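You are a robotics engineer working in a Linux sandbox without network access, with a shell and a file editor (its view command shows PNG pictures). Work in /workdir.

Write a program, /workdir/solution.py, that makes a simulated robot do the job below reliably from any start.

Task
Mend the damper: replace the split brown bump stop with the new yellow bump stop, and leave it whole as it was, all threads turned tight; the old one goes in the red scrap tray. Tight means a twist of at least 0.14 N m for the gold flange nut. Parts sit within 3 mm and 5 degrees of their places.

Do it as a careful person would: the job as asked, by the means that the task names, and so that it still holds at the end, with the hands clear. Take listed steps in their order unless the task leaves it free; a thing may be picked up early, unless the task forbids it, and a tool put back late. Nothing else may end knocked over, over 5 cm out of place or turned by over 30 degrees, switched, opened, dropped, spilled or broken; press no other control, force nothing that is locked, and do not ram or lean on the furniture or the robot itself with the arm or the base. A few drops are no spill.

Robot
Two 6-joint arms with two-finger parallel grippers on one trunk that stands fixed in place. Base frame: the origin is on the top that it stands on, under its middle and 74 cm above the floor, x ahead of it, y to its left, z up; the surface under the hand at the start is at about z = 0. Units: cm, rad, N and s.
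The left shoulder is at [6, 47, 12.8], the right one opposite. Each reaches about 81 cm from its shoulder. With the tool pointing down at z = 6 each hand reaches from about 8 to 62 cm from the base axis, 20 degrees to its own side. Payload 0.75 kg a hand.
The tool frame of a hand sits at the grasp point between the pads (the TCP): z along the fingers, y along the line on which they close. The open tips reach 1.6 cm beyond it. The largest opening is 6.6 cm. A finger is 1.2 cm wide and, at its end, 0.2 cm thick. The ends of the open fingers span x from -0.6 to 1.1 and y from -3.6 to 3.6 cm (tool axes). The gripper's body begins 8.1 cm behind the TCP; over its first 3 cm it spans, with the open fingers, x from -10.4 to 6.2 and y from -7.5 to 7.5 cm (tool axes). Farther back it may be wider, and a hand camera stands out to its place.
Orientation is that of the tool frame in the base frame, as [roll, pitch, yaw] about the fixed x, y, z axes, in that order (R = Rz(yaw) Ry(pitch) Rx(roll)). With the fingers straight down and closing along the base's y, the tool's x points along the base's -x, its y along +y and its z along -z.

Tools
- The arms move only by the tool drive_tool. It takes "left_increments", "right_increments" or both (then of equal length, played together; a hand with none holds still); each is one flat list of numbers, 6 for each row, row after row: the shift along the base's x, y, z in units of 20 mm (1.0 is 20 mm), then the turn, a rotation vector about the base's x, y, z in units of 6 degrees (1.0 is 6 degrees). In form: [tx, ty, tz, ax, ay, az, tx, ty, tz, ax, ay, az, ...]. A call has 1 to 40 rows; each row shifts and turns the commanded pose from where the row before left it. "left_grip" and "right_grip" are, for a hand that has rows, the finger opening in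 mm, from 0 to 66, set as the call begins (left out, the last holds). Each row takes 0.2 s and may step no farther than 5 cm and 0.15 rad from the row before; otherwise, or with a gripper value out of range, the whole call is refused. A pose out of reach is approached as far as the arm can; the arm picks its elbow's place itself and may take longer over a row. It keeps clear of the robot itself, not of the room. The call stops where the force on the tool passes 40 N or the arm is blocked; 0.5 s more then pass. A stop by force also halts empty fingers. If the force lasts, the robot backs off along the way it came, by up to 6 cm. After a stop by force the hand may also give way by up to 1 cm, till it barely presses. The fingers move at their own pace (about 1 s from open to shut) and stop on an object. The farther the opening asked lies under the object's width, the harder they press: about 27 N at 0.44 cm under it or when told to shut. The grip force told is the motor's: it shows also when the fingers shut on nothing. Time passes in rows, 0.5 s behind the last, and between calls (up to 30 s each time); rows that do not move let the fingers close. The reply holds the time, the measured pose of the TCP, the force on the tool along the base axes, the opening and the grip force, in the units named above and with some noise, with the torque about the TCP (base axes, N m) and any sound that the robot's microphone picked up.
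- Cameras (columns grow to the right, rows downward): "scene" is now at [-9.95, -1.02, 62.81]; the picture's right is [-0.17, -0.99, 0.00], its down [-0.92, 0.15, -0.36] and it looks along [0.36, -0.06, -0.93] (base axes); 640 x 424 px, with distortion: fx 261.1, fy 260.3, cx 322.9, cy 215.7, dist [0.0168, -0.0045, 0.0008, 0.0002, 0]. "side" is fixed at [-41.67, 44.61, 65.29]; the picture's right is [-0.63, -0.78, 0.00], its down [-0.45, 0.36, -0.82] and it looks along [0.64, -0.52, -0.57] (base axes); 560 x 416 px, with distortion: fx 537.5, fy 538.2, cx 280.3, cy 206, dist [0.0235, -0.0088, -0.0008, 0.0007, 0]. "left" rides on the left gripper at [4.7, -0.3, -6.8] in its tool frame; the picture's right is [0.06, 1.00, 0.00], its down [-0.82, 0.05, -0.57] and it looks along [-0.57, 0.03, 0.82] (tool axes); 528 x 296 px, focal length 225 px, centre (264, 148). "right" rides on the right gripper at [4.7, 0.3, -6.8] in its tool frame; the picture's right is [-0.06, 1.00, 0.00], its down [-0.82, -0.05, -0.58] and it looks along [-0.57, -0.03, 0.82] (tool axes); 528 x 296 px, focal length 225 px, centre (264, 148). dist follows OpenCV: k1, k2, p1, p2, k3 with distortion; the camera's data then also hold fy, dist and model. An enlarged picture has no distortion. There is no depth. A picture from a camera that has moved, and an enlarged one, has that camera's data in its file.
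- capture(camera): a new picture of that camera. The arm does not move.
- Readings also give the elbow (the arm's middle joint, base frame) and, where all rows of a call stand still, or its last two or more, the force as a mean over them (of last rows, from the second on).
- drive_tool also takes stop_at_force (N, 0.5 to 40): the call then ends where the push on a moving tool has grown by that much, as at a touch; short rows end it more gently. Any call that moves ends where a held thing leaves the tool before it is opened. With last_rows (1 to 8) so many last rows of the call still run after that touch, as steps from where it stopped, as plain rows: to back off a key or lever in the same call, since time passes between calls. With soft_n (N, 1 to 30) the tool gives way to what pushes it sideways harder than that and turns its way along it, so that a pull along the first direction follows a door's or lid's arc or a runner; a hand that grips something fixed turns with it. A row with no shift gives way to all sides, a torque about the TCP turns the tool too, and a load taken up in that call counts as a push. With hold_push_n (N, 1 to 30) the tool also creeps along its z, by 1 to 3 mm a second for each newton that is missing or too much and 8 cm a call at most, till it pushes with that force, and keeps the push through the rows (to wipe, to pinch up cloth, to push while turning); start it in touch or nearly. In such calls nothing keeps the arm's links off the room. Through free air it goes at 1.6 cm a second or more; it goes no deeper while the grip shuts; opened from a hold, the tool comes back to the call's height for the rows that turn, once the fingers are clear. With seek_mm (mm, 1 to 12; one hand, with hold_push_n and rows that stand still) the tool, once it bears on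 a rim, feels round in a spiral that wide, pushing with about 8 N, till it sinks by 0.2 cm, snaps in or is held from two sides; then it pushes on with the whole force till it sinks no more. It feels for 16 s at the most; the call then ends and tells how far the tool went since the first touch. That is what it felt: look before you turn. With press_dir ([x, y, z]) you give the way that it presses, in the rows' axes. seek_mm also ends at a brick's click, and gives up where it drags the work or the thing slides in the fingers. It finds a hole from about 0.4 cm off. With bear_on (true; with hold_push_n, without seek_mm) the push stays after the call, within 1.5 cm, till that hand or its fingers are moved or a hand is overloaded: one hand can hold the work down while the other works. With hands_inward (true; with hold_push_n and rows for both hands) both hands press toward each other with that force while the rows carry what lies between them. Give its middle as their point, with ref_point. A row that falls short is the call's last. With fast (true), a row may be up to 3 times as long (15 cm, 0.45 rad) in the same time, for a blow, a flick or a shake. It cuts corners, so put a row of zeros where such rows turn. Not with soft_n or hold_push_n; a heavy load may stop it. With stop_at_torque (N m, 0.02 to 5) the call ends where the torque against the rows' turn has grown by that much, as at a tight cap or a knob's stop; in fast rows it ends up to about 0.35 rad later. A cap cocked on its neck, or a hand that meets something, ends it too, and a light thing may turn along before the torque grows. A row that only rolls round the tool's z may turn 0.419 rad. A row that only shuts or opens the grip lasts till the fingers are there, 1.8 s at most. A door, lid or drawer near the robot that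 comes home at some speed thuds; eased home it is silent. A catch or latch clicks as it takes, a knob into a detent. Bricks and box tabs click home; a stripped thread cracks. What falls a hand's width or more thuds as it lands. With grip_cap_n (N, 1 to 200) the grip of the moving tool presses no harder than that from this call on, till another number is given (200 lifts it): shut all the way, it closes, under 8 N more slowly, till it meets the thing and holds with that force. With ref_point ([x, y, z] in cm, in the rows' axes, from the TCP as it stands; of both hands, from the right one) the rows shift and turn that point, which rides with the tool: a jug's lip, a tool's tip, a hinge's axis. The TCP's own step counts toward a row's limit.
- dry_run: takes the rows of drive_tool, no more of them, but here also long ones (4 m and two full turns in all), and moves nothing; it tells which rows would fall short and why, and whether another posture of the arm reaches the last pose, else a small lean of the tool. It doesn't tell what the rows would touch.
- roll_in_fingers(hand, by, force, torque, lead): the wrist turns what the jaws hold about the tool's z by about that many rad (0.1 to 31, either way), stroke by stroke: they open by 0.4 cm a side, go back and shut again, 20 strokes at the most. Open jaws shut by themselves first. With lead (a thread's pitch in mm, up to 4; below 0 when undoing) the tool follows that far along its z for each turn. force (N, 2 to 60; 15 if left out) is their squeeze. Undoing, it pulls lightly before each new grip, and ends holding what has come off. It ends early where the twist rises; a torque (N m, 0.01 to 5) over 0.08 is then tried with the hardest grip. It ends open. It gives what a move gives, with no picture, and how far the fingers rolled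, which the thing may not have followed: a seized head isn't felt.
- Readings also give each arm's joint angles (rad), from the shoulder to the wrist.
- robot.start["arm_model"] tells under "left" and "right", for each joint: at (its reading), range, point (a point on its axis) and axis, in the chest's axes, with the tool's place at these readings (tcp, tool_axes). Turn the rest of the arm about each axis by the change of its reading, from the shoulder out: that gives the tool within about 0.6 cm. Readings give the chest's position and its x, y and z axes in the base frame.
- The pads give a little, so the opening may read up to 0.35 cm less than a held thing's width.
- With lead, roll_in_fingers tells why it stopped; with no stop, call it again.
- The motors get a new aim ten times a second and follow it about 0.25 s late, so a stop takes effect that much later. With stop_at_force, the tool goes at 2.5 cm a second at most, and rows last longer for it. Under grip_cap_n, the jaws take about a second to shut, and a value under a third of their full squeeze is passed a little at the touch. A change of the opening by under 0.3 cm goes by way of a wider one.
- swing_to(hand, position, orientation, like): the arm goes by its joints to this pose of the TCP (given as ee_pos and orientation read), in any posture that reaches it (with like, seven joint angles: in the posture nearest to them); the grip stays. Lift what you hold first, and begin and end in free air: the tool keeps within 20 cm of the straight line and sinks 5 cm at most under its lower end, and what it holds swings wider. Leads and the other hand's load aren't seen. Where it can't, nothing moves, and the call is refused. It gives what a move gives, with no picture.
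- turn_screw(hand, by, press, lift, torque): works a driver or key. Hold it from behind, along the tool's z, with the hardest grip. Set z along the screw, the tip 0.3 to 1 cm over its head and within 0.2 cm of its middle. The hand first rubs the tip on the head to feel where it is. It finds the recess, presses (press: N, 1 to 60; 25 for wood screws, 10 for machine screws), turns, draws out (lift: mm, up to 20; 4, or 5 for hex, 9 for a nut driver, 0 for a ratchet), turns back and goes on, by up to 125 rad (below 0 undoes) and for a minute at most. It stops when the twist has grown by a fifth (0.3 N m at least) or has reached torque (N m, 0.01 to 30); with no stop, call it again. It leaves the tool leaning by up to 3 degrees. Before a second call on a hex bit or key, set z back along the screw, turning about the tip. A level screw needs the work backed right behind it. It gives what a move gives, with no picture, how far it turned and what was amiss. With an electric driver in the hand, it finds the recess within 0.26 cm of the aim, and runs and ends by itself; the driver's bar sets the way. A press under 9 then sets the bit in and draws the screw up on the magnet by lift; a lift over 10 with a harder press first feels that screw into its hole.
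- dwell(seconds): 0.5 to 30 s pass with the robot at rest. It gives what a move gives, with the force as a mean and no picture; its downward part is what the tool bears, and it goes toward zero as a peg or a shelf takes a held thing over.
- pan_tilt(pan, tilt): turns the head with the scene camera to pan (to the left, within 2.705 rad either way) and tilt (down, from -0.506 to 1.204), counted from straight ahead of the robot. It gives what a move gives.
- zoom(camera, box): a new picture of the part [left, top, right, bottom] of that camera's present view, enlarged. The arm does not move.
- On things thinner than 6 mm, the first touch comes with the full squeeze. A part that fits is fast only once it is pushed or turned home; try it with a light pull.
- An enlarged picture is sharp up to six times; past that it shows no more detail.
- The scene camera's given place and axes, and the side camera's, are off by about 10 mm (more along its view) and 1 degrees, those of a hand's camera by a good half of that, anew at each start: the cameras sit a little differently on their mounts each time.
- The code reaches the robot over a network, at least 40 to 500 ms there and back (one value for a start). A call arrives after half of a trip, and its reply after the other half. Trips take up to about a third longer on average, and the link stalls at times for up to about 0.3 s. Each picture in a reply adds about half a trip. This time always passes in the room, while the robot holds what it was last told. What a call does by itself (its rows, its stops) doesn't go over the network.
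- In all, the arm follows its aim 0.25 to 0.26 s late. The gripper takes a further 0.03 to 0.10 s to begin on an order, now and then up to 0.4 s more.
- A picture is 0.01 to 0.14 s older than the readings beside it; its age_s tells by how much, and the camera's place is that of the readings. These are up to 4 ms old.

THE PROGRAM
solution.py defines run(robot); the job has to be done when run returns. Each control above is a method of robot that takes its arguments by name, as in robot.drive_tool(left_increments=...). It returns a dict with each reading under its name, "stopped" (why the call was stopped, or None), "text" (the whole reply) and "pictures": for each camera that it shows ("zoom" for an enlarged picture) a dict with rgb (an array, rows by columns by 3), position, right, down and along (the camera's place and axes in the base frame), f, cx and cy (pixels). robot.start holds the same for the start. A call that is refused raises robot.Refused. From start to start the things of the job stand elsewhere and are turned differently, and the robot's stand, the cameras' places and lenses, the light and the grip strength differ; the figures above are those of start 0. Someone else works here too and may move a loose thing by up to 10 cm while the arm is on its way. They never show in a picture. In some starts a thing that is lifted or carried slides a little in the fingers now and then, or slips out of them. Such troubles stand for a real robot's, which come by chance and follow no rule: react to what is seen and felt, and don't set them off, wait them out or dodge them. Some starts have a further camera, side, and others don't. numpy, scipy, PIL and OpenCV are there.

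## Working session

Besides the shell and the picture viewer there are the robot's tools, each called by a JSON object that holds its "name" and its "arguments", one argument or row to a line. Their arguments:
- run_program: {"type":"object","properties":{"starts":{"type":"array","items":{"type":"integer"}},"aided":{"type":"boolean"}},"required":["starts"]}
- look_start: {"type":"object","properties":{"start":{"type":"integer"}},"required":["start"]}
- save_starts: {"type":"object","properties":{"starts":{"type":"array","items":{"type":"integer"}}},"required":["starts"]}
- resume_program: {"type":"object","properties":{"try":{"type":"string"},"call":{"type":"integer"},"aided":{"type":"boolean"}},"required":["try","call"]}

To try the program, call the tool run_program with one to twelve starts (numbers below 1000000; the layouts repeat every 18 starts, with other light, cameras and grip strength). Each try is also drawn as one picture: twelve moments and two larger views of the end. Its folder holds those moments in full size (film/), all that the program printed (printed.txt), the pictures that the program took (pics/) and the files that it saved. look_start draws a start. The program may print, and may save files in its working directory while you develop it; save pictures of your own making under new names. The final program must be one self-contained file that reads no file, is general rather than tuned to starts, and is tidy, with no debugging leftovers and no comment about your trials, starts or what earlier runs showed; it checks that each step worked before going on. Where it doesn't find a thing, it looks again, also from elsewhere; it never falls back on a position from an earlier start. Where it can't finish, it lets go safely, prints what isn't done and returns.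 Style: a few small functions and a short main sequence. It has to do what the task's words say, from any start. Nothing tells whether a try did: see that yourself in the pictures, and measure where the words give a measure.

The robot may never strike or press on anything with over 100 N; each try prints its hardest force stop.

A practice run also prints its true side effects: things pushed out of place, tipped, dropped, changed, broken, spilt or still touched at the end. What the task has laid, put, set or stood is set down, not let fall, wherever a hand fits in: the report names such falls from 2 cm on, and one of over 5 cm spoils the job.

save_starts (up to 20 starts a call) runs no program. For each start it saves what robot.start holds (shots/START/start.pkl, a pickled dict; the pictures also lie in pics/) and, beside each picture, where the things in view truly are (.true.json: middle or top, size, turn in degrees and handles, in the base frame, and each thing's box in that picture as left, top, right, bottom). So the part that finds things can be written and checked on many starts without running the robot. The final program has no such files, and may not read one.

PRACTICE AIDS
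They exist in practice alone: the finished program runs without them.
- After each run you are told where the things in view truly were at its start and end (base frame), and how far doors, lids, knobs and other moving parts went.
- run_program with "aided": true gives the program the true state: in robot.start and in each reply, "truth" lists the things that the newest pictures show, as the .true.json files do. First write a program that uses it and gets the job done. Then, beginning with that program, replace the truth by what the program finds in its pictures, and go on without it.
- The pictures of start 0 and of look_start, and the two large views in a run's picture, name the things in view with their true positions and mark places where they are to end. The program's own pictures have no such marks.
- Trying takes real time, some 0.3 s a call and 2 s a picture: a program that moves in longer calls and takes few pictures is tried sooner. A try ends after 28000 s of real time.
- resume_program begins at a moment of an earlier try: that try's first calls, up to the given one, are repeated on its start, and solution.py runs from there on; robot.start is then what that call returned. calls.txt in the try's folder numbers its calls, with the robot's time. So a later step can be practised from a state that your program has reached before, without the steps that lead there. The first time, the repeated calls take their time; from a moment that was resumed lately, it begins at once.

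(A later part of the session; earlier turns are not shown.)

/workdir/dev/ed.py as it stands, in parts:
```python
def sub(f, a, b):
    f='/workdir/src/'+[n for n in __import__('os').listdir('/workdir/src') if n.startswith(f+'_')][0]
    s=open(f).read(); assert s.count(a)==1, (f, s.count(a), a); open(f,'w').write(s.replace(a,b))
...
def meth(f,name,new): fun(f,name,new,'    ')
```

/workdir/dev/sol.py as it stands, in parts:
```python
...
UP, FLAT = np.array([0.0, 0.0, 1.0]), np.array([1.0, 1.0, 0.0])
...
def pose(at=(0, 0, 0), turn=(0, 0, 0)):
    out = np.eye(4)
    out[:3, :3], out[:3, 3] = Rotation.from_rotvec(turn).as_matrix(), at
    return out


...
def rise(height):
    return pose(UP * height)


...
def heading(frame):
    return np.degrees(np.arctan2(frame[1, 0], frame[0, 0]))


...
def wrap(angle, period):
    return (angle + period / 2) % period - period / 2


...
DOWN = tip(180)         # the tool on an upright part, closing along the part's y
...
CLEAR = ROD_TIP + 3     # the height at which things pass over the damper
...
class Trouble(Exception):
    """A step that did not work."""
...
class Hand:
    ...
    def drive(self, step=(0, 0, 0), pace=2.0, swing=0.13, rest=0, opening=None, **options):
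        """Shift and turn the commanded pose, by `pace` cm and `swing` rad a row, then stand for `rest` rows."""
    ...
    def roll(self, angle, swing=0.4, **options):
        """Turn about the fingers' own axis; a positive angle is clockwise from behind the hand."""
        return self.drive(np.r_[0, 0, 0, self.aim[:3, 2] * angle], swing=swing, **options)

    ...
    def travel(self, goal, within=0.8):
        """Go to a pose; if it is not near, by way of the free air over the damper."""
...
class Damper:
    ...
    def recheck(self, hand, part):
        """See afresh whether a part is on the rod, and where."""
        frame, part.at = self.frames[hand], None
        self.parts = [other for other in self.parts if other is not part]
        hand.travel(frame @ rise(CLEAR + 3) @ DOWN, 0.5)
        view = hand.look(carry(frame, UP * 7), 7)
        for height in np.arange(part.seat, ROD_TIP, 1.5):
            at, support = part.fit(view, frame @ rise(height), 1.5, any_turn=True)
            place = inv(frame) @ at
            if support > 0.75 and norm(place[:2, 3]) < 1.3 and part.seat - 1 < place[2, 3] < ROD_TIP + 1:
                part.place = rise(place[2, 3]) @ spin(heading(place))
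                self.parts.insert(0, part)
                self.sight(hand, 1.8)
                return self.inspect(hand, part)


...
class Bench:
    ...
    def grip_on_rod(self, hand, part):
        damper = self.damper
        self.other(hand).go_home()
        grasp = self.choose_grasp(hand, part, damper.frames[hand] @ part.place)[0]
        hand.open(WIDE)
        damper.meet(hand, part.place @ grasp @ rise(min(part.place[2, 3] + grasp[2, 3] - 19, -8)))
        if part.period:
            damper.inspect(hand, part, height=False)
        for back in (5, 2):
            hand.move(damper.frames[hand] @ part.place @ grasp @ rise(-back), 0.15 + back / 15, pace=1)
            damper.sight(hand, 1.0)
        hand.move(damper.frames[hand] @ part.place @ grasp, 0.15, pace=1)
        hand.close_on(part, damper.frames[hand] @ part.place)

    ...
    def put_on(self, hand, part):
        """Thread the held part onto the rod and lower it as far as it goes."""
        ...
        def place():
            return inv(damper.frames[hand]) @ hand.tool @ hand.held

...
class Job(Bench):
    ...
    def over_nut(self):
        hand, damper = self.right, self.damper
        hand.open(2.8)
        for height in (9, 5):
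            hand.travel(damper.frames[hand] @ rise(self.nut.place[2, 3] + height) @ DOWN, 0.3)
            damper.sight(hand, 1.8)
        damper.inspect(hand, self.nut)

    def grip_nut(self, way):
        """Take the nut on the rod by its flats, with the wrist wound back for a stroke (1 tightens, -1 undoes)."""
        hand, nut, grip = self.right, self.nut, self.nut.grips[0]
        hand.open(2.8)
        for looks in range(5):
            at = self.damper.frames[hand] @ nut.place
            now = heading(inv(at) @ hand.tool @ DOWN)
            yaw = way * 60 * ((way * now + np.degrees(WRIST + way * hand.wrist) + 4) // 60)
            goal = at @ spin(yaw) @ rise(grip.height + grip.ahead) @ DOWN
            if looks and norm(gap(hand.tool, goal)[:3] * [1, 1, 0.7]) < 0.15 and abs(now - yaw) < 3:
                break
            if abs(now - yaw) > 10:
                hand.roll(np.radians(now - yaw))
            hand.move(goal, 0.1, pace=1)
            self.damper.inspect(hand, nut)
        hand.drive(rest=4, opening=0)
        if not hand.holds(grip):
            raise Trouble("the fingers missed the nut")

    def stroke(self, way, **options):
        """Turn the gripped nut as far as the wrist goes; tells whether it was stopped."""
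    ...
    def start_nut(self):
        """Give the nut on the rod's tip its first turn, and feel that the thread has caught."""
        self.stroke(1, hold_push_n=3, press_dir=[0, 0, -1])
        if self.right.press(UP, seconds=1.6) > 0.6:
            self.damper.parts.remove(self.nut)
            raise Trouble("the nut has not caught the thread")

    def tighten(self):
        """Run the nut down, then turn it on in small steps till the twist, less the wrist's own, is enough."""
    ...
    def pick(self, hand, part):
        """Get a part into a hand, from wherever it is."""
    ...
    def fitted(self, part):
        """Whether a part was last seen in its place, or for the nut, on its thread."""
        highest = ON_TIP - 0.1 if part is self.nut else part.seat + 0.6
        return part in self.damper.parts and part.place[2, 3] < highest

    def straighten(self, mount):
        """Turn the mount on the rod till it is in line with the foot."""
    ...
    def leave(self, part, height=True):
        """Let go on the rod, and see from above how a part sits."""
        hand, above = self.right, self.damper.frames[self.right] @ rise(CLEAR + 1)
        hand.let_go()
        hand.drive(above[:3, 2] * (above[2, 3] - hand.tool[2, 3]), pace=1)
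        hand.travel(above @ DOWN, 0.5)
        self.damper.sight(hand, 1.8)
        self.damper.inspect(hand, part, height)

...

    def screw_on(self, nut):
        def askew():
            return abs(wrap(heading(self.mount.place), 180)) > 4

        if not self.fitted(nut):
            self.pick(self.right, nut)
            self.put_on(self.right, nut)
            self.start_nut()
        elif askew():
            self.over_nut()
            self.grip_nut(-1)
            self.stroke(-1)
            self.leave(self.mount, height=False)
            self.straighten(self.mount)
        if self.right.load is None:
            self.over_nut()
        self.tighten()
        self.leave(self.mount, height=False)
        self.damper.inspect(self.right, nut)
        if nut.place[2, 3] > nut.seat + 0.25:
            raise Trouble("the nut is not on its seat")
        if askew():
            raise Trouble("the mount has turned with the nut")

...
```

```bash
cd /workdir && cat src/a_geometry.py src/b_shapes.py src/d_hand.py; cat dev/build.sh dev/ed.py dev/trace.py
```

```text
"""Replace the bump stop of a damper: take it apart, scrap the old stop, build it up again."""
from collections import namedtuple
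from itertools import product

import cv2
import numpy as np
from scipy.optimize import least_squares
from scipy.spatial.transform import Rotation

# Lengths are in cm. Poses are 4x4 matrices; a part's origin is the middle of its underside.
UP, FLAT = np.array([0.0, 0.0, 1.0]), np.array([1.0, 1.0, 0.0])
inv, norm = np.linalg.inv, np.linalg.norm


def pose(at=(0, 0, 0), turn=(0, 0, 0)):
    out = np.eye(4)
    out[:3, :3], out[:3, 3] = Rotation.from_rotvec(turn).as_matrix(), at
    return out


def spin(degrees):
    return pose(turn=UP * np.radians(degrees))


def tip(degrees):
    return pose(turn=(0, np.radians(degrees), 0))


def rise(height):
    return pose(UP * height)


def carry(frame, points):
    return np.asarray(points) @ frame[:3, :3].T + frame[:3, 3]


def gap(start, goal):
    """Shift and rotation vector, in base axes, that lead from one pose to another."""
    return np.r_[goal[:3, 3] - start[:3, 3], Rotation.from_matrix(goal[:3, :3] @ start[:3, :3].T).as_rotvec()]


def nudged(frame, step):
    out = pose(turn=step[3:]) @ frame if len(step) > 3 else frame.copy()
    out[:3, 3] = frame[:3, 3] + step[:3]
    return out


def heading(frame):
    return np.degrees(np.arctan2(frame[1, 0], frame[0, 0]))


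def slant(frame, up=UP):
    return np.degrees(np.arccos(np.clip(frame[:3, 2] @ up, -1, 1)))


def unit(vector):
    return vector / norm(vector)


def wrap(angle, period):
    return (angle + period / 2) % period - period / 2


# ---------------------------------------------------------------- shapes
# A shape is a function of the eye's place. It gives convex layers, the nearest first, each as
# (edge lines, body points); a layer's body hides the edges of the layers after it.

TRAY_SIZE, TRAY_RIM, TRAY_FLOOR = (13.0, 17.0), 3.5, 0.4
ROD_TIP = 11.5


def ring(radius, z, middle=(0, 0), start=0, end=360, count=36):
    a = np.radians(np.linspace(start, end, count + 1))
    return np.c_[middle[0] + radius * np.cos(a), middle[1] + radius * np.sin(a), np.full(len(a), z)]


def line(a, b, count=10):
    return np.linspace(a, b, count + 1)


def polygon(corners, count):
    return [line(a, b, count) for a, b in zip(corners, corners[1:])]


def rectangle(size, z):
    return np.array([(x * size[0] / 2, y * size[1] / 2, z) for x, y in ((1, 1), (1, -1), (-1, -1), (-1, 1), (1, 1))])


def turned(*profile):
    """The body of a round thing, from (radius, z) pairs."""
    return np.vstack([ring(radius, z, count=48) for radius, z in profile])


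def outline(body, eye, count=48):
    """The silhouette of a convex body, as a line that lies on it."""
    sight = body.mean(axis=0) - eye
    axes = np.linalg.svd(sight[None])[2][1:]
    flat = (body - eye) @ axes.T / ((body - eye) @ sight)[:, None] * 1000
    order = cv2.convexHull(flat.astype(np.float32), returnPoints=False)[:, 0]
    order = np.r_[order, order[0]]
    along = np.r_[0, np.cumsum(norm(np.diff(flat[order], axis=0), axis=1))]
    return np.array([np.interp(np.linspace(0, along[-1], count + 1), along, c) for c in body[order].T]).T


def silhouettes(eye, solids, top, bottom):
    """Layers for convex bodies that lie on one another, the topmost first, with rings on the two end faces."""
    layers = [([outline(solid, eye, 72)], solid) for solid in solids]
    if eye[2] < 0:
        return [(bottom, bottom[0])] * int(eye[2] < -2) + layers[::-1]
    return [(top, top[0])] * int(eye[2] > top[0][0, 2] + 2) + layers


def nut_shape(eye):
    face, chamfer, bore = ring(0.86, 1.1, count=6), ring(0.98, 1.01, count=6), ring(0.445, 1.1, count=24)
    hexagon = np.r_[face, chamfer, ring(0.98, 0.2, count=6)]
    flange = turned((1.04, 0), (1.1, 0.06), (1.1, 0.14), (1.04, 0.2))
    if eye[2] < 0.5 * norm(eye[:2]):
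        return silhouettes(eye, [hexagon, flange], [bore], [bore * FLAT])
    return [(polygon(face, 6) + polygon(chamfer, 6) + [bore], hexagon), ([outline(flange, eye)], flange)]


def mount_shape(eye):
    angle = np.degrees(np.arcsin(1.5 / 4.5))
    ends = [ring(1.09, 0.8, (0, y), a + angle, a + 180 - angle, 14) for y, a in ((4.5, 0), (-4.5, 180))]
    waist = ring(2.59, 0.8, start=-angle, end=angle, count=1)
    sides = [line(waist[1] * [sx, sy, 1], ends[0][0] * [sx, sy, 1]) for sx in (1, -1) for sy in (1, -1)]
    holes = [ring(0.455, 0.8, (0, y), count=18) for y in (4.5, -4.5)]
    rim, boss, rubber = np.vstack(ends + sides), turned((2.4, 2.2), (2.4, 0.8)), ring(1.79, 2.2, count=60)
    flange = np.r_[rim, rim * FLAT]
    if eye[2] < 0.5 * norm(eye[:2]):
        underside = [ring(1.47, 0), ring(1.02, 0)] + [hole * FLAT for hole in holes]
        return silhouettes(eye, [boss, flange], [rubber], underside)
    return [([rubber, ring(2.39, 2.2, count=48)], boss), (ends + sides + holes, flange)]


def stop_shape(eye):
    lobes = [turned((2.1, 5.5), (2.3, 5.3), (2.3, 3.9), (1.8, 3.2)),
             turned((1.7, 3.0), (2.06, 2.4), (2.06, 2.2), (1.5, 1.7)),
             turned((1.4, 1.6), (1.77, 1.05), (1.77, 0.3), (1.4, 0.0))]
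    return silhouettes(eye, lobes, [ring(0.75, 5.42)], [ring(0.75, 0.08)])


def rod_shape(low):
    """What shows of the rod above the height `low`."""
    bodies = [turned((0.38, ROD_TIP), (0.5, ROD_TIP - 0.15), (0.5, max(low, 8.0))), turned((0.7, 8.0), (0.7, low))]
    return lambda eye: [([outline(body, eye, 32)], body) for body in bodies[:1 + (low < 8)]]


def foot_shape(eye):
    corners = rectangle((6.8, 9.2), 0.8)
    return [([], turned((2.1, 1.8), (2.1, 0.8))), (polygon(corners, 24), corners)]


def finger_shape(opening):
    layers = []
    for side in (1, -1):
        near, far, back = (np.array([x, side * (opening / 2 + y), 1.6]) for x, y in ((0.77, 0), (-0.2, 0), (0.77, 0.22)))
        inner, outer = np.array([-0.37, 0.102 * side, -1]), np.array([0.181, 0.475 * side, -1])
        layers.append(([line(near, far, 10), line(far, far + 3 * inner, 20), line(back, back + 2.5 * outer, 16)],
                       np.array([near, far, back, far + 4 * inner, back + 4 * outer])))
    return lambda eye: layers


def stack(*parts):
    """One shape of several (shape, pose) pairs, the topmost first."""
    return lambda eye: [([carry(at, edge) for edge in edges], carry(at, body))
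                        for shape, at in parts for edges, body in shape(carry(inv(at), eye))]


def blank(shape):
    """A shape that only hides what is behind it."""
    return lambda eye: [([], body) for _, body in shape(eye)]


def bodies(shape, at):
    return [carry(at, body) for _, body in shape(np.array([5.0, 0.0, 30.0]))]



# ---------------------------------------------------------------- the head and the hands

DOWN = tip(180)         # the tool on an upright part, closing along the part's y
WRIST = 2.9             # the wrist's usable turn, either way
CLEAR = ROD_TIP + 3     # the height at which things pass over the damper
WIDE = 6.6              # the largest opening
BODY = np.array([[(2.6, -2.2, -9.0), (7.2, 2.2, -5.8)], [(-10.4, -7.5, -35.0), (6.2, 7.5, -8.1)]])    # camera, gripper
FINGERS = np.array([[(-1.2, -1.3, -0.7), (1.0, 1.3, 1.6)], [(-2.5, -2.7, -3.5), (1.8, 2.7, -0.7)],
                    [(-3.5, -4.2, -8.1), (2.6, 4.2, -3.5)]])                                          # when shut


class Trouble(Exception):
    """A step that did not work."""


def corners_of(boxes):
    return np.array([corner for box in boxes for corner in product(*box.T)])


def clearance(tool, opening, points):
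    """How far the hand at this pose stays from some points; below 0 where they are inside it."""
    boxes = np.r_[BODY, FINGERS + [(0, -opening / 2, 0), (0, opening / 2, 0)]]
    local = carry(inv(tool), points)[:, None]
    return np.maximum(boxes[:, 0] - local, local - boxes[:, 1]).max(axis=2).min()


class Head:
    def __init__(self, robot):
        self.robot, self.plain, self.correction = robot, robot.start["pictures"]["scene"], np.eye(4)

    def look(self, point, radius):
        """An enlarged picture of what lies within `radius` of a point."""
        box = frame_for(View(self.plain, self.correction), point, radius)
        return View(self.robot.zoom(camera="scene", box=box)["pictures"]["zoom"], self.correction)

    def calibrate(self, seen, true):
        """Turn the camera so that a point that it saw at one place comes to lie at the true one."""
        seen, true = (unit(carry(inv(View(self.plain).camera), point)) for point in (seen, true))
        self.correction = pose(turn=np.cross(seen, true))


class Hand:
    def __init__(self, robot, side):
        self.robot, self.side, self.reply = robot, side, robot.start
        self.shoulder = np.array([6.0, 47.0 if side == "left" else -47.0, 12.8])
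        self.home = pose((27, self.shoulder[1] / 2, 26)) @ DOWN
        self.plain = robot.start["pictures"][side]
        self.mounting = inv(self.tool) @ View(self.plain).camera
        self.correction = np.eye(4)     # from the camera's given place to its true one
        self.level = np.eye(4)          # the bench's tilt and height, as this arm's readings have them
        self.aim = self.tool            # the orientation last commanded
        self.load = self.held = self.grip = None    # the part in the fingers, its pose in the tool frame, their grip

    def reading(self, name):
        return np.array(self.reply[f"{self.side}_{name}"])

    @property
    def tool(self):
        return pose(self.reading("ee_pos"), Rotation.from_euler("xyz", self.reading("orientation")).as_rotvec())

    @property
    def wrist(self):
        return self.joints(self.tool)[3]

    @property
    def twist(self):
        """The clockwise torque that the fingers put on what they hold."""
        return -self.reading("moment") @ self.tool[:3, 2]

    def holds(self, grip):
        return -0.7 < self.reading("opening") - grip.width < 0.55 and self.reading("gripper_force") > 5

    def bench(self, point):
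        """A frame on the bench, under a point."""
        return nudged(self.level, point * FLAT)

    def joints(self, tool):
        """The wrist's distance, the upper arm's pitch and the wrist's bend and turn that a pose needs."""
        wrist = carry(tool, -20.6 * UP) - self.shoulder
        pitch = np.arcsin(unit(wrist)[2]) + np.arccos(min(norm(wrist) / 60.6, 1))
        x, y, z = (wrist - 30.3 * (unit(wrist * FLAT) * np.cos(pitch) + UP * np.sin(pitch))) @ tool[:3, :3]
        return norm(wrist), pitch, np.arctan2(np.hypot(x, y), z), np.arctan2(y, -x)

    def lowest(self, tool):
        """The height of the lowest point of the hand and its load, at a pose."""
        load = bodies(self.load.shape, tool @ self.held) if self.load else []
        return np.vstack([carry(tool, corners_of(np.r_[BODY, FINGERS])), *load])[:, 2].min()

    def awkwardness(self, tool, opening, obstacles):
        """A cost for working at a pose; above 1000 where the hand would not fit or the arm not reach."""
        room = clearance(tool, opening, obstacles)
        height = carry(inv(self.bench(tool[:3, 3])) @ tool, corners_of(BODY))[:, 2].min()
        excess = [0, 0.5 - room, 1.0 - height]
        for at in (tool, nudged(tool, UP * (CLEAR + 4 - tool[2, 3]))):
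            distance, pitch, bend, turn = self.joints(at)
            excess += [distance - 59, 22 - distance, 10 * (bend - 2.1), 10 * (0.4 - bend), 10 * (abs(turn) - 2.7)]
        elbow_out, swing = max(0, pitch - 1.6), norm(gap(self.tool, tool)[3:])
        excess.append(30 * elbow_out if self.side == "left" else 0)     # the left shoulder may stand by the wall
        return 1000 * (max(excess) > 0) + 300 * max(excess) + 10 * max(0, 2.5 - room) + 40 * elbow_out + 4 * swing

    def drive(self, step=(0, 0, 0), pace=2.0, swing=0.13, rest=0, opening=None, **options):
        """Shift and turn the commanded pose, by `pace` cm and `swing` rad a row, then stand for `rest` rows."""
        step = np.r_[step, np.zeros(6 - len(step))]
        count = int(np.clip(np.ceil(max(norm(step[:3]) / pace, norm(step[3:]) / swing)), 1, 40 - rest))
        row = np.r_[step[:3] / 2, np.degrees(step[3:]) / 6] / count
        options[f"{self.side}_increments"] = row.tolist() * count + [0.0] * 6 * rest
        if opening is not None:
            options[f"{self.side}_grip"] = 10 * float(min(opening, WIDE))
        self.reply = self.robot.drive_tool(**options)
        self.aim = self.tool if self.reply["stopped"] else nudged(self.aim, step)
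        if self.load and not self.holds(self.grip):
            part, self.load = self.load, None
            raise Trouble(f"the {part.name} slipped out of the fingers")
        return self.reply["stopped"]

    def roll(self, angle, swing=0.4, **options):
        """Turn about the fingers' own axis; a positive angle is clockwise from behind the hand."""
        return self.drive(np.r_[0, 0, 0, self.aim[:3, 2] * angle], swing=swing, **options)

    def press(self, way, force=5, seconds=2.0, step=(0, 0, 0), **options):
        """Creep the given way till the tool pushes with `force`; gives how far it went."""
        before = self.tool[:3, 3]
        self.drive(step, rest=int(seconds * 5) - 1, hold_push_n=force, press_dir=way.tolist(), **options)
        return (self.tool[:3, 3] - before) @ way

    def move(self, goal, within=0.8, pace=2.0):
        """Go to a pose, correcting for the sag and friction of the joints."""
        turn = np.clip(self.joints(goal)[3], -WRIST, WRIST) - self.wrist
        if abs(turn) > 1.5:
            self.roll(turn)
        for _ in range(7):
            miss = gap(self.tool, goal)
            if norm(miss[:3] * [1, 1, 0.6]) < within and norm(miss[3:]) < 0.008 + within / 20:
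                return
            if self.drive(miss, pace):
                raise Trouble(f"the {self.side} hand was {self.reply['stopped']}")
        if norm(gap(self.tool, goal)[:3]) > 2:
            raise Trouble(f"the {self.side} hand cannot get there")

    def travel(self, goal, within=0.8):
        """Go to a pose; if it is not near, by way of the free air over the damper."""
        ends, miss = (self.tool, goal), gap(self.tool, goal)
        if norm(miss[:2]) > 2.5 or norm(miss[3:]) > 0.6:
            height = CLEAR + max(at[2, 3] - self.lowest(at) for at in ends)
            for at in ends:
                if at[2, 3] < height - 1:
                    self.move(nudged(at, UP * (height - at[2, 3])), 1.0)
        self.move(goal, within)

    def go_home(self):
        self.travel(self.home, 2)

    def close_on(self, part, at):
        self.grip = part.grip_for(at)
        self.drive(rest=4, opening=0)
        if not self.holds(self.grip):
            raise Trouble(f"the fingers missed the {part.name}")
        self.load, self.held = part, inv(self.tool) @ at

    def open(self, opening):
        self.load = None
        self.drive(rest=4, opening=opening)

    def let_go(self):
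        self.open(self.reading("opening") + 1.6)

    def look(self, point, radius, past_load=True):
        """An enlarged picture of what lies within `radius` of a point."""
        view = View(self.plain)
        view.camera = self.tool @ self.mounting @ self.correction
        picture = self.robot.zoom(camera=self.side, box=frame_for(view, point, radius))["pictures"]["zoom"]
        view = View(picture, self.correction).without(bodies(finger_shape(float(self.reading("opening"))), self.tool))
        return view.without(bodies(self.load.shape, self.tool @ self.held) if self.load and past_load else [])

    def check_load(self):
        """See how the part now sits in the fingers; tells whether it was seen."""
        part, guess = self.load, self.tool @ self.held
        view = self.look(part.middle(guess), part.span + 1.5, past_load=False)
        at, support = part.fit(view, guess, reach=min(part.height / 2, 1.5), tilt=part.height)
        if support > SURE:
            self.held = inv(self.tool) @ at
        return support > SURE

    def calibrate(self):
        """Find where the camera really sits, from how the fingers appear in it."""
        self.open(WIDE)
        for share_out in (1, 0.6, 0.2):
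            self.travel(pose(self.home[:3, 3] * [1, share_out, 1]) @ DOWN, 2)
            view = View(self.robot.zoom(camera=self.side, box=[114, 60, 414, 228])["pictures"]["zoom"])
            shape = finger_shape(float(self.reading("opening")))
            fingers, support = locate(view, shape, self.tool, 2.2, 2.0, tilt=0.6, turn=0.6)
            if support > 0.8:
                self.correction = inv(view.camera) @ self.tool @ inv(fingers) @ view.camera
                return self.go_home()
        raise Trouble(f"the {self.side} camera does not show its fingers")
#!/bin/bash
# build.sh [extra files] : concatenates src parts (+ experiment) into solution.py
cd /workdir; cat src/[a-y]_*.py "$@" > solution.py; python3 -m py_compile solution.py && cp solution.py dev/sol.py
def sub(f, a, b):
    f='/workdir/src/'+[n for n in __import__('os').listdir('/workdir/src') if n.startswith(f+'_')][0]
    s=open(f).read(); assert s.count(a)==1, (f, s.count(a), a); open(f,'w').write(s.replace(a,b))
def fun(f, name, new, indent=''):
    """replace a whole function/method"""
    import re,os
    f='/workdir/src/'+[n for n in os.listdir('/workdir/src') if n.startswith(f+'_')][0]
    L=open(f).read().split('\n'); i=[k for k,l in enumerate(L) if l.startswith(f'{indent}def {name}(')]; assert len(i)==1,(name,i); i=i[0]
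    j=i+1
    while j<len(L) and (not L[j].strip() or L[j].startswith(indent+' ')): j+=1
    while not L[j-1].strip(): j-=1
    if not new:
        while j<len(L) and not L[j].strip(): j+=1
    L[i:j]=new.strip('\n').split('\n') if new else []
    open(f,'w').write('\n'.join(L))
def meth(f,name,new): fun(f,name,new,'    ')

# ---- dev tracing: wraps the finished classes
import pickle, time, traceback
np.set_printoptions(precision=2, suppress=True, linewidth=200)
def deg(g): return np.r_[g[:3], np.degrees(g[3:])]
def ps(at): return 'None' if at is None else f'{at[:3,3]} h{heading(at):.0f} s{slant(at):.0f}'
_S = dict(n=0, k=0, t=0, truth={}, job=None, cpu=time.process_time())
class _Robot:
    def __init__(self, robot): self._r, self.start, self.Refused = robot, robot.start, robot.Refused; self.note(robot.start)
    def note(self, r):
        _S['t'] = r.get('time', _S['t'])
        for t in r.get('truth', []) or []: _S['truth'][t['name']] = t
        if r.get('stopped'): log('STOP', r['stopped'][:110], r['left_ee_pos'], r['right_ee_pos'])
        for l in r.get('text', '').split('\n'):
            if 'sound' in l or 'heard' in l: log('SOUND', l)
    def __getattr__(self, k):
        f = getattr(self._r, k)
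        def call(**a):
            if time.process_time() - _S['cpu'] > 3: log('SLOW', round(time.process_time() - _S['cpu'], 1))
            r = f(**a); _S['n'] += 1; self.note(r); _S['cpu'] = time.process_time(); return r
        return call
_log = open('trace.txt', 'w', buffering=1)
def log(*a): print(f"[{_S['n']} {_S['t']:.0f}s]", *a, file=_log)
def tr(): return {k.split()[-3 if 'bump' in k else -1]: (t['centre'], t['yaw'], t['tilt']) for k, t in _S['truth'].items() if any(w in k for w in ('nut', 'mount', 'bump'))}
_refine = refine
def refine(view, shape, guess, *a, **k):
    at, s = _refine(view, shape, guess, *a, **k); _S['k'] += 1
    im = view.rgb[:, :, ::-1].copy()
    for u in view.edges(shape, at)[1]: cv2.circle(im, tuple((u * 16).astype(int)), 12, (255, 0, 255), -1, shift=4)
    cv2.putText(im, f"{_S['k']} {s:.2f}", (4, im.shape[0] - 6), 0, .6, (255, 255, 255), 2); cv2.imwrite(f"fit_{_S['k']:03d}.jpg", im)
    g = _S.pop('guess', None)
    log(f"   fit{_S['k']} {getattr(shape, '__name__', '')[:5]} {s:.2f}", deg(gap(g, at)) if g is not None else ps(at)); return at, s
_locate = locate
def locate(view, shape, guess, *a, **k):
    _S['guess'] = guess; return _locate(view, shape, guess, *a, **k)
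_tinted = tinted
def tinted(view, body, colour, *a):
    r = _tinted(view, body, colour, *a)
    if not r: log('   NOT TINTED', colour)
    return r
def _wrap(cls, name, after=None):
    f = getattr(cls, name)
    def g(self, *a, **k):
        what = ' '.join(getattr(x, 'name', None) or getattr(x, 'side', None) or '' for x in a)
        if after is None: log('>', name, what)
        try: r = f(self, *a, **k)
        except Trouble as e: log('TROUBLE in', name, what, e); raise
        if after: log('  ', name, what, *after(self, r, *a))
        return r
    g.__name__ = name
    setattr(cls, name, g)
for _n in 'find_damper lift set_down ease_over fetch take_off put_on over_nut unscrew start_nut tighten look_around lay_aside scrap refit screw_on draw_back straighten'.split():
    if hasattr(Job, _n): _wrap(Job, _n)
_wrap(Job, 'find', lambda s, r, p: (ps(p.at), tr()))
_wrap(Job, 'survey', lambda s, r, h, p, *a: (ps(p.at), tr()))
_wrap(Job, 'find_tray', lambda s, r: (ps(s.tray),))
_wrap(Job, 'tray_floor', lambda s, r, h: (ps(r),))
_wrap(Damper, 'recheck', lambda s, r, h, p: ([q.name for q in s.parts], tr()))
_wrap(Job, 'grip_nut', lambda s, r, w: (round(s.nut.place[2, 3], 2), round(heading(s.nut.place)), 'open', s.right.reading('opening'), s.right.reading('gripper_force'), 'q7', round(s.right.wrist, 2), tr().get('nut', '')))
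_wrap(Job, 'stroke', lambda s, r, w: (round(s.right.twist, 3), s.right.reading('wrist_force'), 'open', s.right.reading('opening')))
_wrap(Job, 'choose_grasp', lambda s, r, h, p, at: (deg(gap(DOWN, at @ r[0])), round(r[1])))
_wrap(Job, 'choose_rest', lambda s, r, h, *a: (ps(r), 'tool', deg(gap(DOWN, r @ inv(h.held)))))
_wrap(Job, 'free_spot', lambda s, r, h: (r[:3, 3],))
_wrap(Hand, 'press', lambda s, r, *a: (round(r, 2), 'z', round(s.tool[2, 3], 2), s.reading('wrist_force'), *((deg(gap(np.eye(4), inv(_S['job'].damper.frames[s]) @ s.tool @ s.held)),) if s.load else ())))
_wrap(Hand, 'check_load', lambda s, r: (r, deg(gap(np.eye(4), DOWN @ s.held)),))
_wrap(Hand, 'close_on', lambda s, r, *a: (s.reading('opening'), s.reading('gripper_force'), deg(gap(np.eye(4), DOWN @ s.held))))
_wrap(Damper, 'inspect', lambda s, r, h, p, *a: (round(p.place[2, 3], 2), round(heading(p.place), 1)))
_roll = Hand.roll
def _r(self, angle, **k):
    r = _roll(self, angle, **k)
    if 0 < angle < .1: log('   step', round(self.wrist, 2), round(self.twist, 3), self.reading('opening'))
    return r
Hand.roll = _r
_init = Job.__init__
def _i(self, robot): _init(self, robot); _S['job'] = self
Job.__init__ = _i
_run = run
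def run(robot):
    try: _run(_Robot(robot))
    except Exception: log(traceback.format_exc()); print(traceback.format_exc()[-600:])
```

```bash
cd /workdir && cat src/c_vision.py src/e_find.py
```

```text
# ---------------------------------------------------------------- seeing

SURE = 0.6      # the share of a shape's edges that a picture has to bear out


class View:
    """A picture and its camera."""

    def __init__(self, picture, correction=np.eye(4)):
        self.rgb = picture["rgb"]
        self.hidden = np.zeros(self.rgb.shape[:2], bool)
        camera = pose(picture["position"])
        camera[:3, :3] = Rotation.from_matrix(np.c_[picture["right"], picture["down"], picture["along"]]).as_matrix()
        self.camera = camera @ correction
        self.eye = self.camera[:3, 3]
        self.focal = np.array([picture["f"], picture.get("fy", picture["f"])])
        self.middle = np.array([picture["cx"], picture["cy"]]) - 0.5
        self.size = np.array(self.rgb.shape[1::-1])
        self.tone = np.sqrt(self.rgb.astype(np.float32) / max(np.percentile(self.rgb, 90), 1.0)).astype(np.float32)

    def pixel(self, points):
        local = carry(inv(self.camera), points)
        return local[..., :2] / np.maximum(local[..., 2:], 0.1) * self.focal + self.middle

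    def ray(self, pixel):
        return self.camera[:3, :3] @ np.r_[(np.asarray(pixel) - self.middle) / self.focal, 1]

    def on_level(self, pixel, z):
        ray = self.ray(pixel)
        return self.eye + ray * (z - self.eye[2]) / ray[2]

    def covers(self, body):
        mask = np.zeros(self.size[::-1], np.uint8)
        cv2.fillConvexPoly(mask, cv2.convexHull(np.round(self.pixel(body)).astype(np.int32)), 1)
        return cv2.dilate(mask, np.ones((5, 5))) > 0

    def without(self, things):
        """From now on, disregard what these convex bodies (base frame) cover."""
        for body in things:
            self.hidden |= self.covers(body)
        return self

    def edges(self, shape, at):
        """The shape's edge points that are in sight, with their pixels and normals in the picture."""
        hidden, points, ways = self.hidden.copy(), [np.zeros((0, 3))], [np.zeros((0, 2))]
        for lines, body in shape(carry(inv(at), self.eye)):
            for edge in lines:
                ends = self.pixel(carry(at, edge))
                uv = np.round((ends[1:] + ends[:-1]) / 2).astype(int)
                seen = np.all((uv > 2) & (uv < self.size - 3), axis=1)
                seen[seen] = ~hidden[uv[seen, 1], uv[seen, 0]]
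                points.append(((edge[1:] + edge[:-1]) / 2)[seen])
                ways.append(np.diff(ends, axis=0)[seen])
            hidden |= self.covers(carry(at, body))
        points, ways = np.vstack(points), np.vstack(ways)
        return points, self.pixel(carry(at, points)), ways[:, ::-1] * [1, -1] / (norm(ways, axis=1)[:, None] + 1e-9)


def edge_maps(view):
    """For eight directions, how clearly an edge with that normal lies near each pixel (0 to 1)."""
    tone = cv2.GaussianBlur(view.tone, (0, 0), 1.3)
    gx, gy = (cv2.Sobel(tone, -1, *d) / 8 for d in ((1, 0), (0, 1)))
    across = [norm(gx * np.cos(a) + gy * np.sin(a), axis=2) for a in np.arange(8) * np.pi / 8]
    clear = [np.clip((across[k] - 1.5 * across[k - 4]) / 0.04, 0, 1).astype(np.float32) for k in range(8)]
    return np.array([cv2.blur(cv2.dilate(c, np.ones((3, 3))), (3, 3)) for c in clear])


def match(view, shape, guesses, reach):
    """Slide each guessed pose across the picture by up to `reach` cm; gives the best one."""
    maps, best = edge_maps(view), (-1, guesses[0])
    for at in guesses:
        points, uv, normals = view.edges(shape, at)
        if len(points) < 20:
            continue
        depth = carry(inv(view.camera) @ at, points)[:, 2].mean()
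        steps = np.arange(-(reach * view.focal[0] / depth // 2), reach * view.focal[0] / depth / 2 + 1).astype(int) * 2
        way = np.round(np.arctan2(normals[:, 1], normals[:, 0]) * 8 / np.pi).astype(int) % 8
        u, v = (np.clip(np.round(uv[:, k, None]).astype(int) + steps, 0, view.size[k] - 1) for k in (0, 1))
        score = maps[way[:, None, None], v[:, :, None], u[:, None, :]].mean(axis=0)
        row, column = np.unravel_index(score.argmax(), score.shape)
        if score.max() > best[0]:
            best = score.max(), nudged(at, view.camera[:3, :2] @ (steps[[column, row]] * depth / view.focal))
    return best[1]


def refine(view, shape, at, tilt, turn, catch):
    """Draw the shape onto edges within `catch` pixels; `tilt` and `turn` (degrees) say how far it may rotate.

    Gives the pose and the share of the shape's edges that the picture bears out."""
    tone, first, support = cv2.GaussianBlur(view.tone, (0, 0), 0.9), at, 0.0
    stiffness = 2 / np.radians([tilt, tilt, turn])
    for radius in np.minimum((9, 9, 6, 6, 4, 3, 3), catch):
        points, uv, normals = view.edges(shape, at)
        if len(points) < 20:
            return at, 0.0
        offsets = np.arange(-radius - 0.75, radius + 0.8, 0.25)
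        probes = (uv[:, None] + offsets[None, :, None] * normals[:, None]).astype(np.float32)
        profile = cv2.remap(tone, probes, None, cv2.INTER_CUBIC, borderMode=cv2.BORDER_REPLICATE)
        contrast, offsets = norm(profile[:, 6:] - profile[:, :-6], axis=2), offsets[3:-3]
        peak = np.argmax(contrast * np.exp(-0.7 * (offsets / radius) ** 2), axis=1)
        found, strength = uv + offsets[peak, None] * normals, contrast[np.arange(len(peak)), peak]
        weight = np.clip(strength / 0.08, 0, 1)

        def misfit(step):
            moved = nudged(at, step)
            miss = weight * np.sum((view.pixel(carry(moved, points)) - found) * normals, axis=1)
            soft = miss / np.sqrt(1 + np.abs(miss) / (radius / 8))
            return np.r_[soft, stiffness * (first[:3, :3].T @ gap(first, moved)[3:])]

        at = nudged(at, least_squares(misfit, np.zeros(6), method="lm", max_nfev=40).x)
        support = np.mean((np.abs(offsets[peak]) <= 1.25) & (strength > 0.025))
    return at, support


def locate(view, shape, guess, reach, depth=0.0, turns=(0,), tilt=1.0, turn=10.0, catch=9):
    """Pose and support of a shape that is within `reach` across and `depth` along the line of sight."""
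    sight = guess[:3, 3] - view.eye
    depths = np.arange(-(depth // (0.04 * norm(sight))), depth / (0.04 * norm(sight)) + 0.01) * 0.04
    leans = np.radians([-3.5, 0, 3.5]) if tilt > 3 else [0]
    guesses = [nudged(guess, np.r_[sight * d, x, y, 0]) @ spin(a)
               for d in depths for a in turns for x in leans for y in leans]
    return refine(view, shape, match(view, shape, guesses, reach), tilt, turn, catch)


def frame_for(view, point, radius):
    """The box of a picture that shows everything within `radius` of a point."""
    half = radius * view.focal[0] / max(carry(inv(view.camera), point)[2], 1.0) * view.size / view.size[1]
    half = np.clip(half, view.size / 12, view.size / 2)
    middle = np.clip(view.pixel(point), half, view.size - half)
    return [int(round(b)) for b in np.r_[middle - half, middle + half]]


# ---------------------------------------------------------------- finding things on the bench

CELL = 0.25
GRID = np.mgrid[-12:48:CELL, -48:48:CELL].transpose(1, 2, 0)
HUES = {"red": (0, 14, 0.3), "brown": (23, 11, 0.4), "yellow": (48, 16, 0.7)}     # hue, spread, least brightness


def colour_maps(view, z):
    """The picture laid out on the level z, as a mask for each colour and one for the bare bench."""
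    pixels = view.pixel(np.dstack([GRID, np.full(GRID.shape[:2], z)])).astype(np.float32)
    rgb = cv2.GaussianBlur(view.rgb, (0, 0), 0.8) * ~view.hidden[..., None]
    rgb = cv2.remap(rgb, pixels, None, cv2.INTER_LINEAR).astype(np.float32)
    hue, saturation, value = cv2.split(cv2.cvtColor(rgb, cv2.COLOR_RGB2HSV))
    blueness = (rgb[..., 2] - rgb[..., 0]) / (rgb[..., 2] + rgb[..., 0] + 10)
    blue = blueness >= min(0.08, blueness.max())
    blueness, value = blueness / max(np.median(blueness[blue]), 0.08), value / max(np.median(value[blue]), 1)
    maps = {name: (abs(wrap(hue - middle, 360)) < spread) & (saturation > 0.4) & (value > darkest)
            for name, (middle, spread, darkest) in HUES.items()}
    maps["pale"] = (blueness < 0.35) & (saturation < 0.45) & (value > 0.75)
    maps["bench"] = (blueness > 0.35) & (value > 0.4)
    return maps


def tinted(view, body, colour, least=0.25):
    """Whether at least such a share of what a body covers in the picture could be of this colour."""
    if colour not in HUES:
        return True
    hue, saturation, _ = cv2.split(cv2.cvtColor(view.rgb.astype(np.float32), cv2.COLOR_RGB2HSV))
    fits = (abs(wrap(hue - HUES[colour][0], 360)) < 1.5 * HUES[colour][1]) & (saturation > 0.42)
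    shown = view.covers(body) & ~view.hidden
    return np.sum(fits & shown) >= least * np.sum(shown)


def share(mask, outer, inner=0.0):
    """For each cell, the share of the ring around it that the mask fills."""
    distance = norm(np.mgrid[-outer:outer + CELL / 2:CELL, -outer:outer + CELL / 2:CELL], axis=0)
    kernel = ((distance >= inner) & (distance <= outer)).astype(np.float32)
    return cv2.filter2D(mask.astype(np.float32), -1, kernel / kernel.sum(), borderType=cv2.BORDER_CONSTANT)


def spots(view, colour, z, radius, span):
    """Patches of a colour and radius with bare bench beyond `span` around them, the clearest first."""
    maps = colour_maps(view, z)
    around = share(maps["bench"] | maps["red"], span + 2.5, span + 0.5)
    score = share(maps[colour], radius) * around * (around > 0.4)
    peaks = np.argwhere((score > 0.12) & (score == cv2.dilate(score, np.ones((17, 17)))))
    found = []
    for cell in sorted(map(tuple, peaks), key=lambda cell: -score[cell]):
        if all(norm(GRID[cell] - other[:2]) > 2 for other in found):
            found.append(np.r_[GRID[cell], z])
    return found[:5]


def patches(mask, narrowest):
    """The outlines of a mask's patches, the largest first, without what is narrower than so many cm."""
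    mask = cv2.morphologyEx(mask.astype(np.uint8), cv2.MORPH_OPEN, np.ones((int(narrowest / CELL),) * 2))
    contours = cv2.findContours(mask, cv2.RETR_EXTERNAL, cv2.CHAIN_APPROX_NONE)[0]
    return [GRID[c[:, 0, 1], c[:, 0, 0]].astype(np.float32) for c in sorted(contours, key=len, reverse=True)]


def red_tray(view):
    """The pose of the tray, if enough of it is in sight."""
    for patch in patches(colour_maps(view, TRAY_RIM)["red"], 0.75):
        middle, size, angle = cv2.minAreaRect(patch)
        if np.all(np.abs(np.sort(size) - TRAY_SIZE) < 3):
            return pose((*middle, 0)) @ spin(angle + 90 * (size[0] > size[1]))
    return None


def things_behind(view, x):
    """Points on the large things beyond x, such as the leaflet, taken to be tall and to lean back."""
    maps = colour_maps(view, 0)
    feet = [foot for patch in patches(~maps["bench"] & ~maps["red"] & (GRID[..., 0] > x), 6) for foot in patch[::8]]
    return np.reshape([(foot[0] + z / 2, foot[1], z) for foot in feet if foot[0] < 45 for z in range(0, 28, 4)], (-1, 3))


def room_on_bench(view):
    """For each cell, how far the bare bench reaches around it."""
    bare = cv2.medianBlur(colour_maps(view, 0)["bench"].astype(np.uint8), 3)
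    return cv2.distanceTransform(bare, cv2.DIST_L2, 3) * CELL
```

```bash
cd /workdir && cat > /tmp/p.py <<'EOF'
import sys; sys.path.insert(0,'dev')
from ed import *
sub('h','''            if abs(now - yaw) > 10:
                hand.roll(''','''            if abs(now - yaw) > 10:
                hand.drive(UP * 1.5)    # the arm sags while the wrist turns: keep the tips off the mount
                hand.roll(''')
sub('d','''WRIST = 2.9 ''','''ASIDE = pose((3, 0, 0))  # a shift of the tool that brings all of what it points at into its camera's view
WRIST = 2.9 ''')
sub('h','hand.travel(above @ DOWN, 0.5)','hand.travel(above @ DOWN @ ASIDE, 0.5)')
sub('g','rise(min(part.place[2, 3] + grasp[2, 3] - 19, -8)))','rise(min(part.place[2, 3] + grasp[2, 3] - 19, -8)) @ ASIDE)')
sub('f','rise(CLEAR + 3) @ DOWN, 0.5)','rise(CLEAR + 3) @ DOWN @ ASIDE, 0.5)')
meth('h','screw_on','''
    def screw_on(self, nut):
        def askew():
            return abs(wrap(heading(self.mount.place), 180)) > 4

        if self.fitted(nut):
            self.over_nut()
        else:
            self.pick(self.right, nut)
            self.put_on(self.right, nut)
            self.start_nut()
        if askew():
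            if nut.place[2, 3] < nut.seat + 0.3:
                self.grip_nut(-1)
                self.stroke(-1)
            self.leave(self.mount, height=False)
            self.straighten(self.mount)
            self.over_nut()
        self.tighten()
        self.leave(self.mount, height=False)
        if askew():
            raise Trouble("the mount has turned with the nut")
''')
EOF
python3 /tmp/p.py && dev/build.sh dev/trace.py; cat dev/brief.sh
```

```text
#!/bin/bash
# brief.sh RUN PART : condensed trace with truth of one part only
grep -v "NOT TINTED\|recheck\|   fit\|choose_grasp\|free_spot\|check_load" runs/$1/trace.txt | python3 -c "
import sys,re
for l in sys.stdin:
    l=l.rstrip()
    m=re.search(r\"\{.*\}\",l)
    if m:
        p=[w for w in ('nut','mount','yellow','brown') if w in l[:m.start()]]
        d=eval(m.group(0)); l=l[:m.start()]+' '.join(str(d.get(w,'')) for w in (p or ('nut','mount')))
    print(re.sub(' +',' ',l)[:170])
"
```

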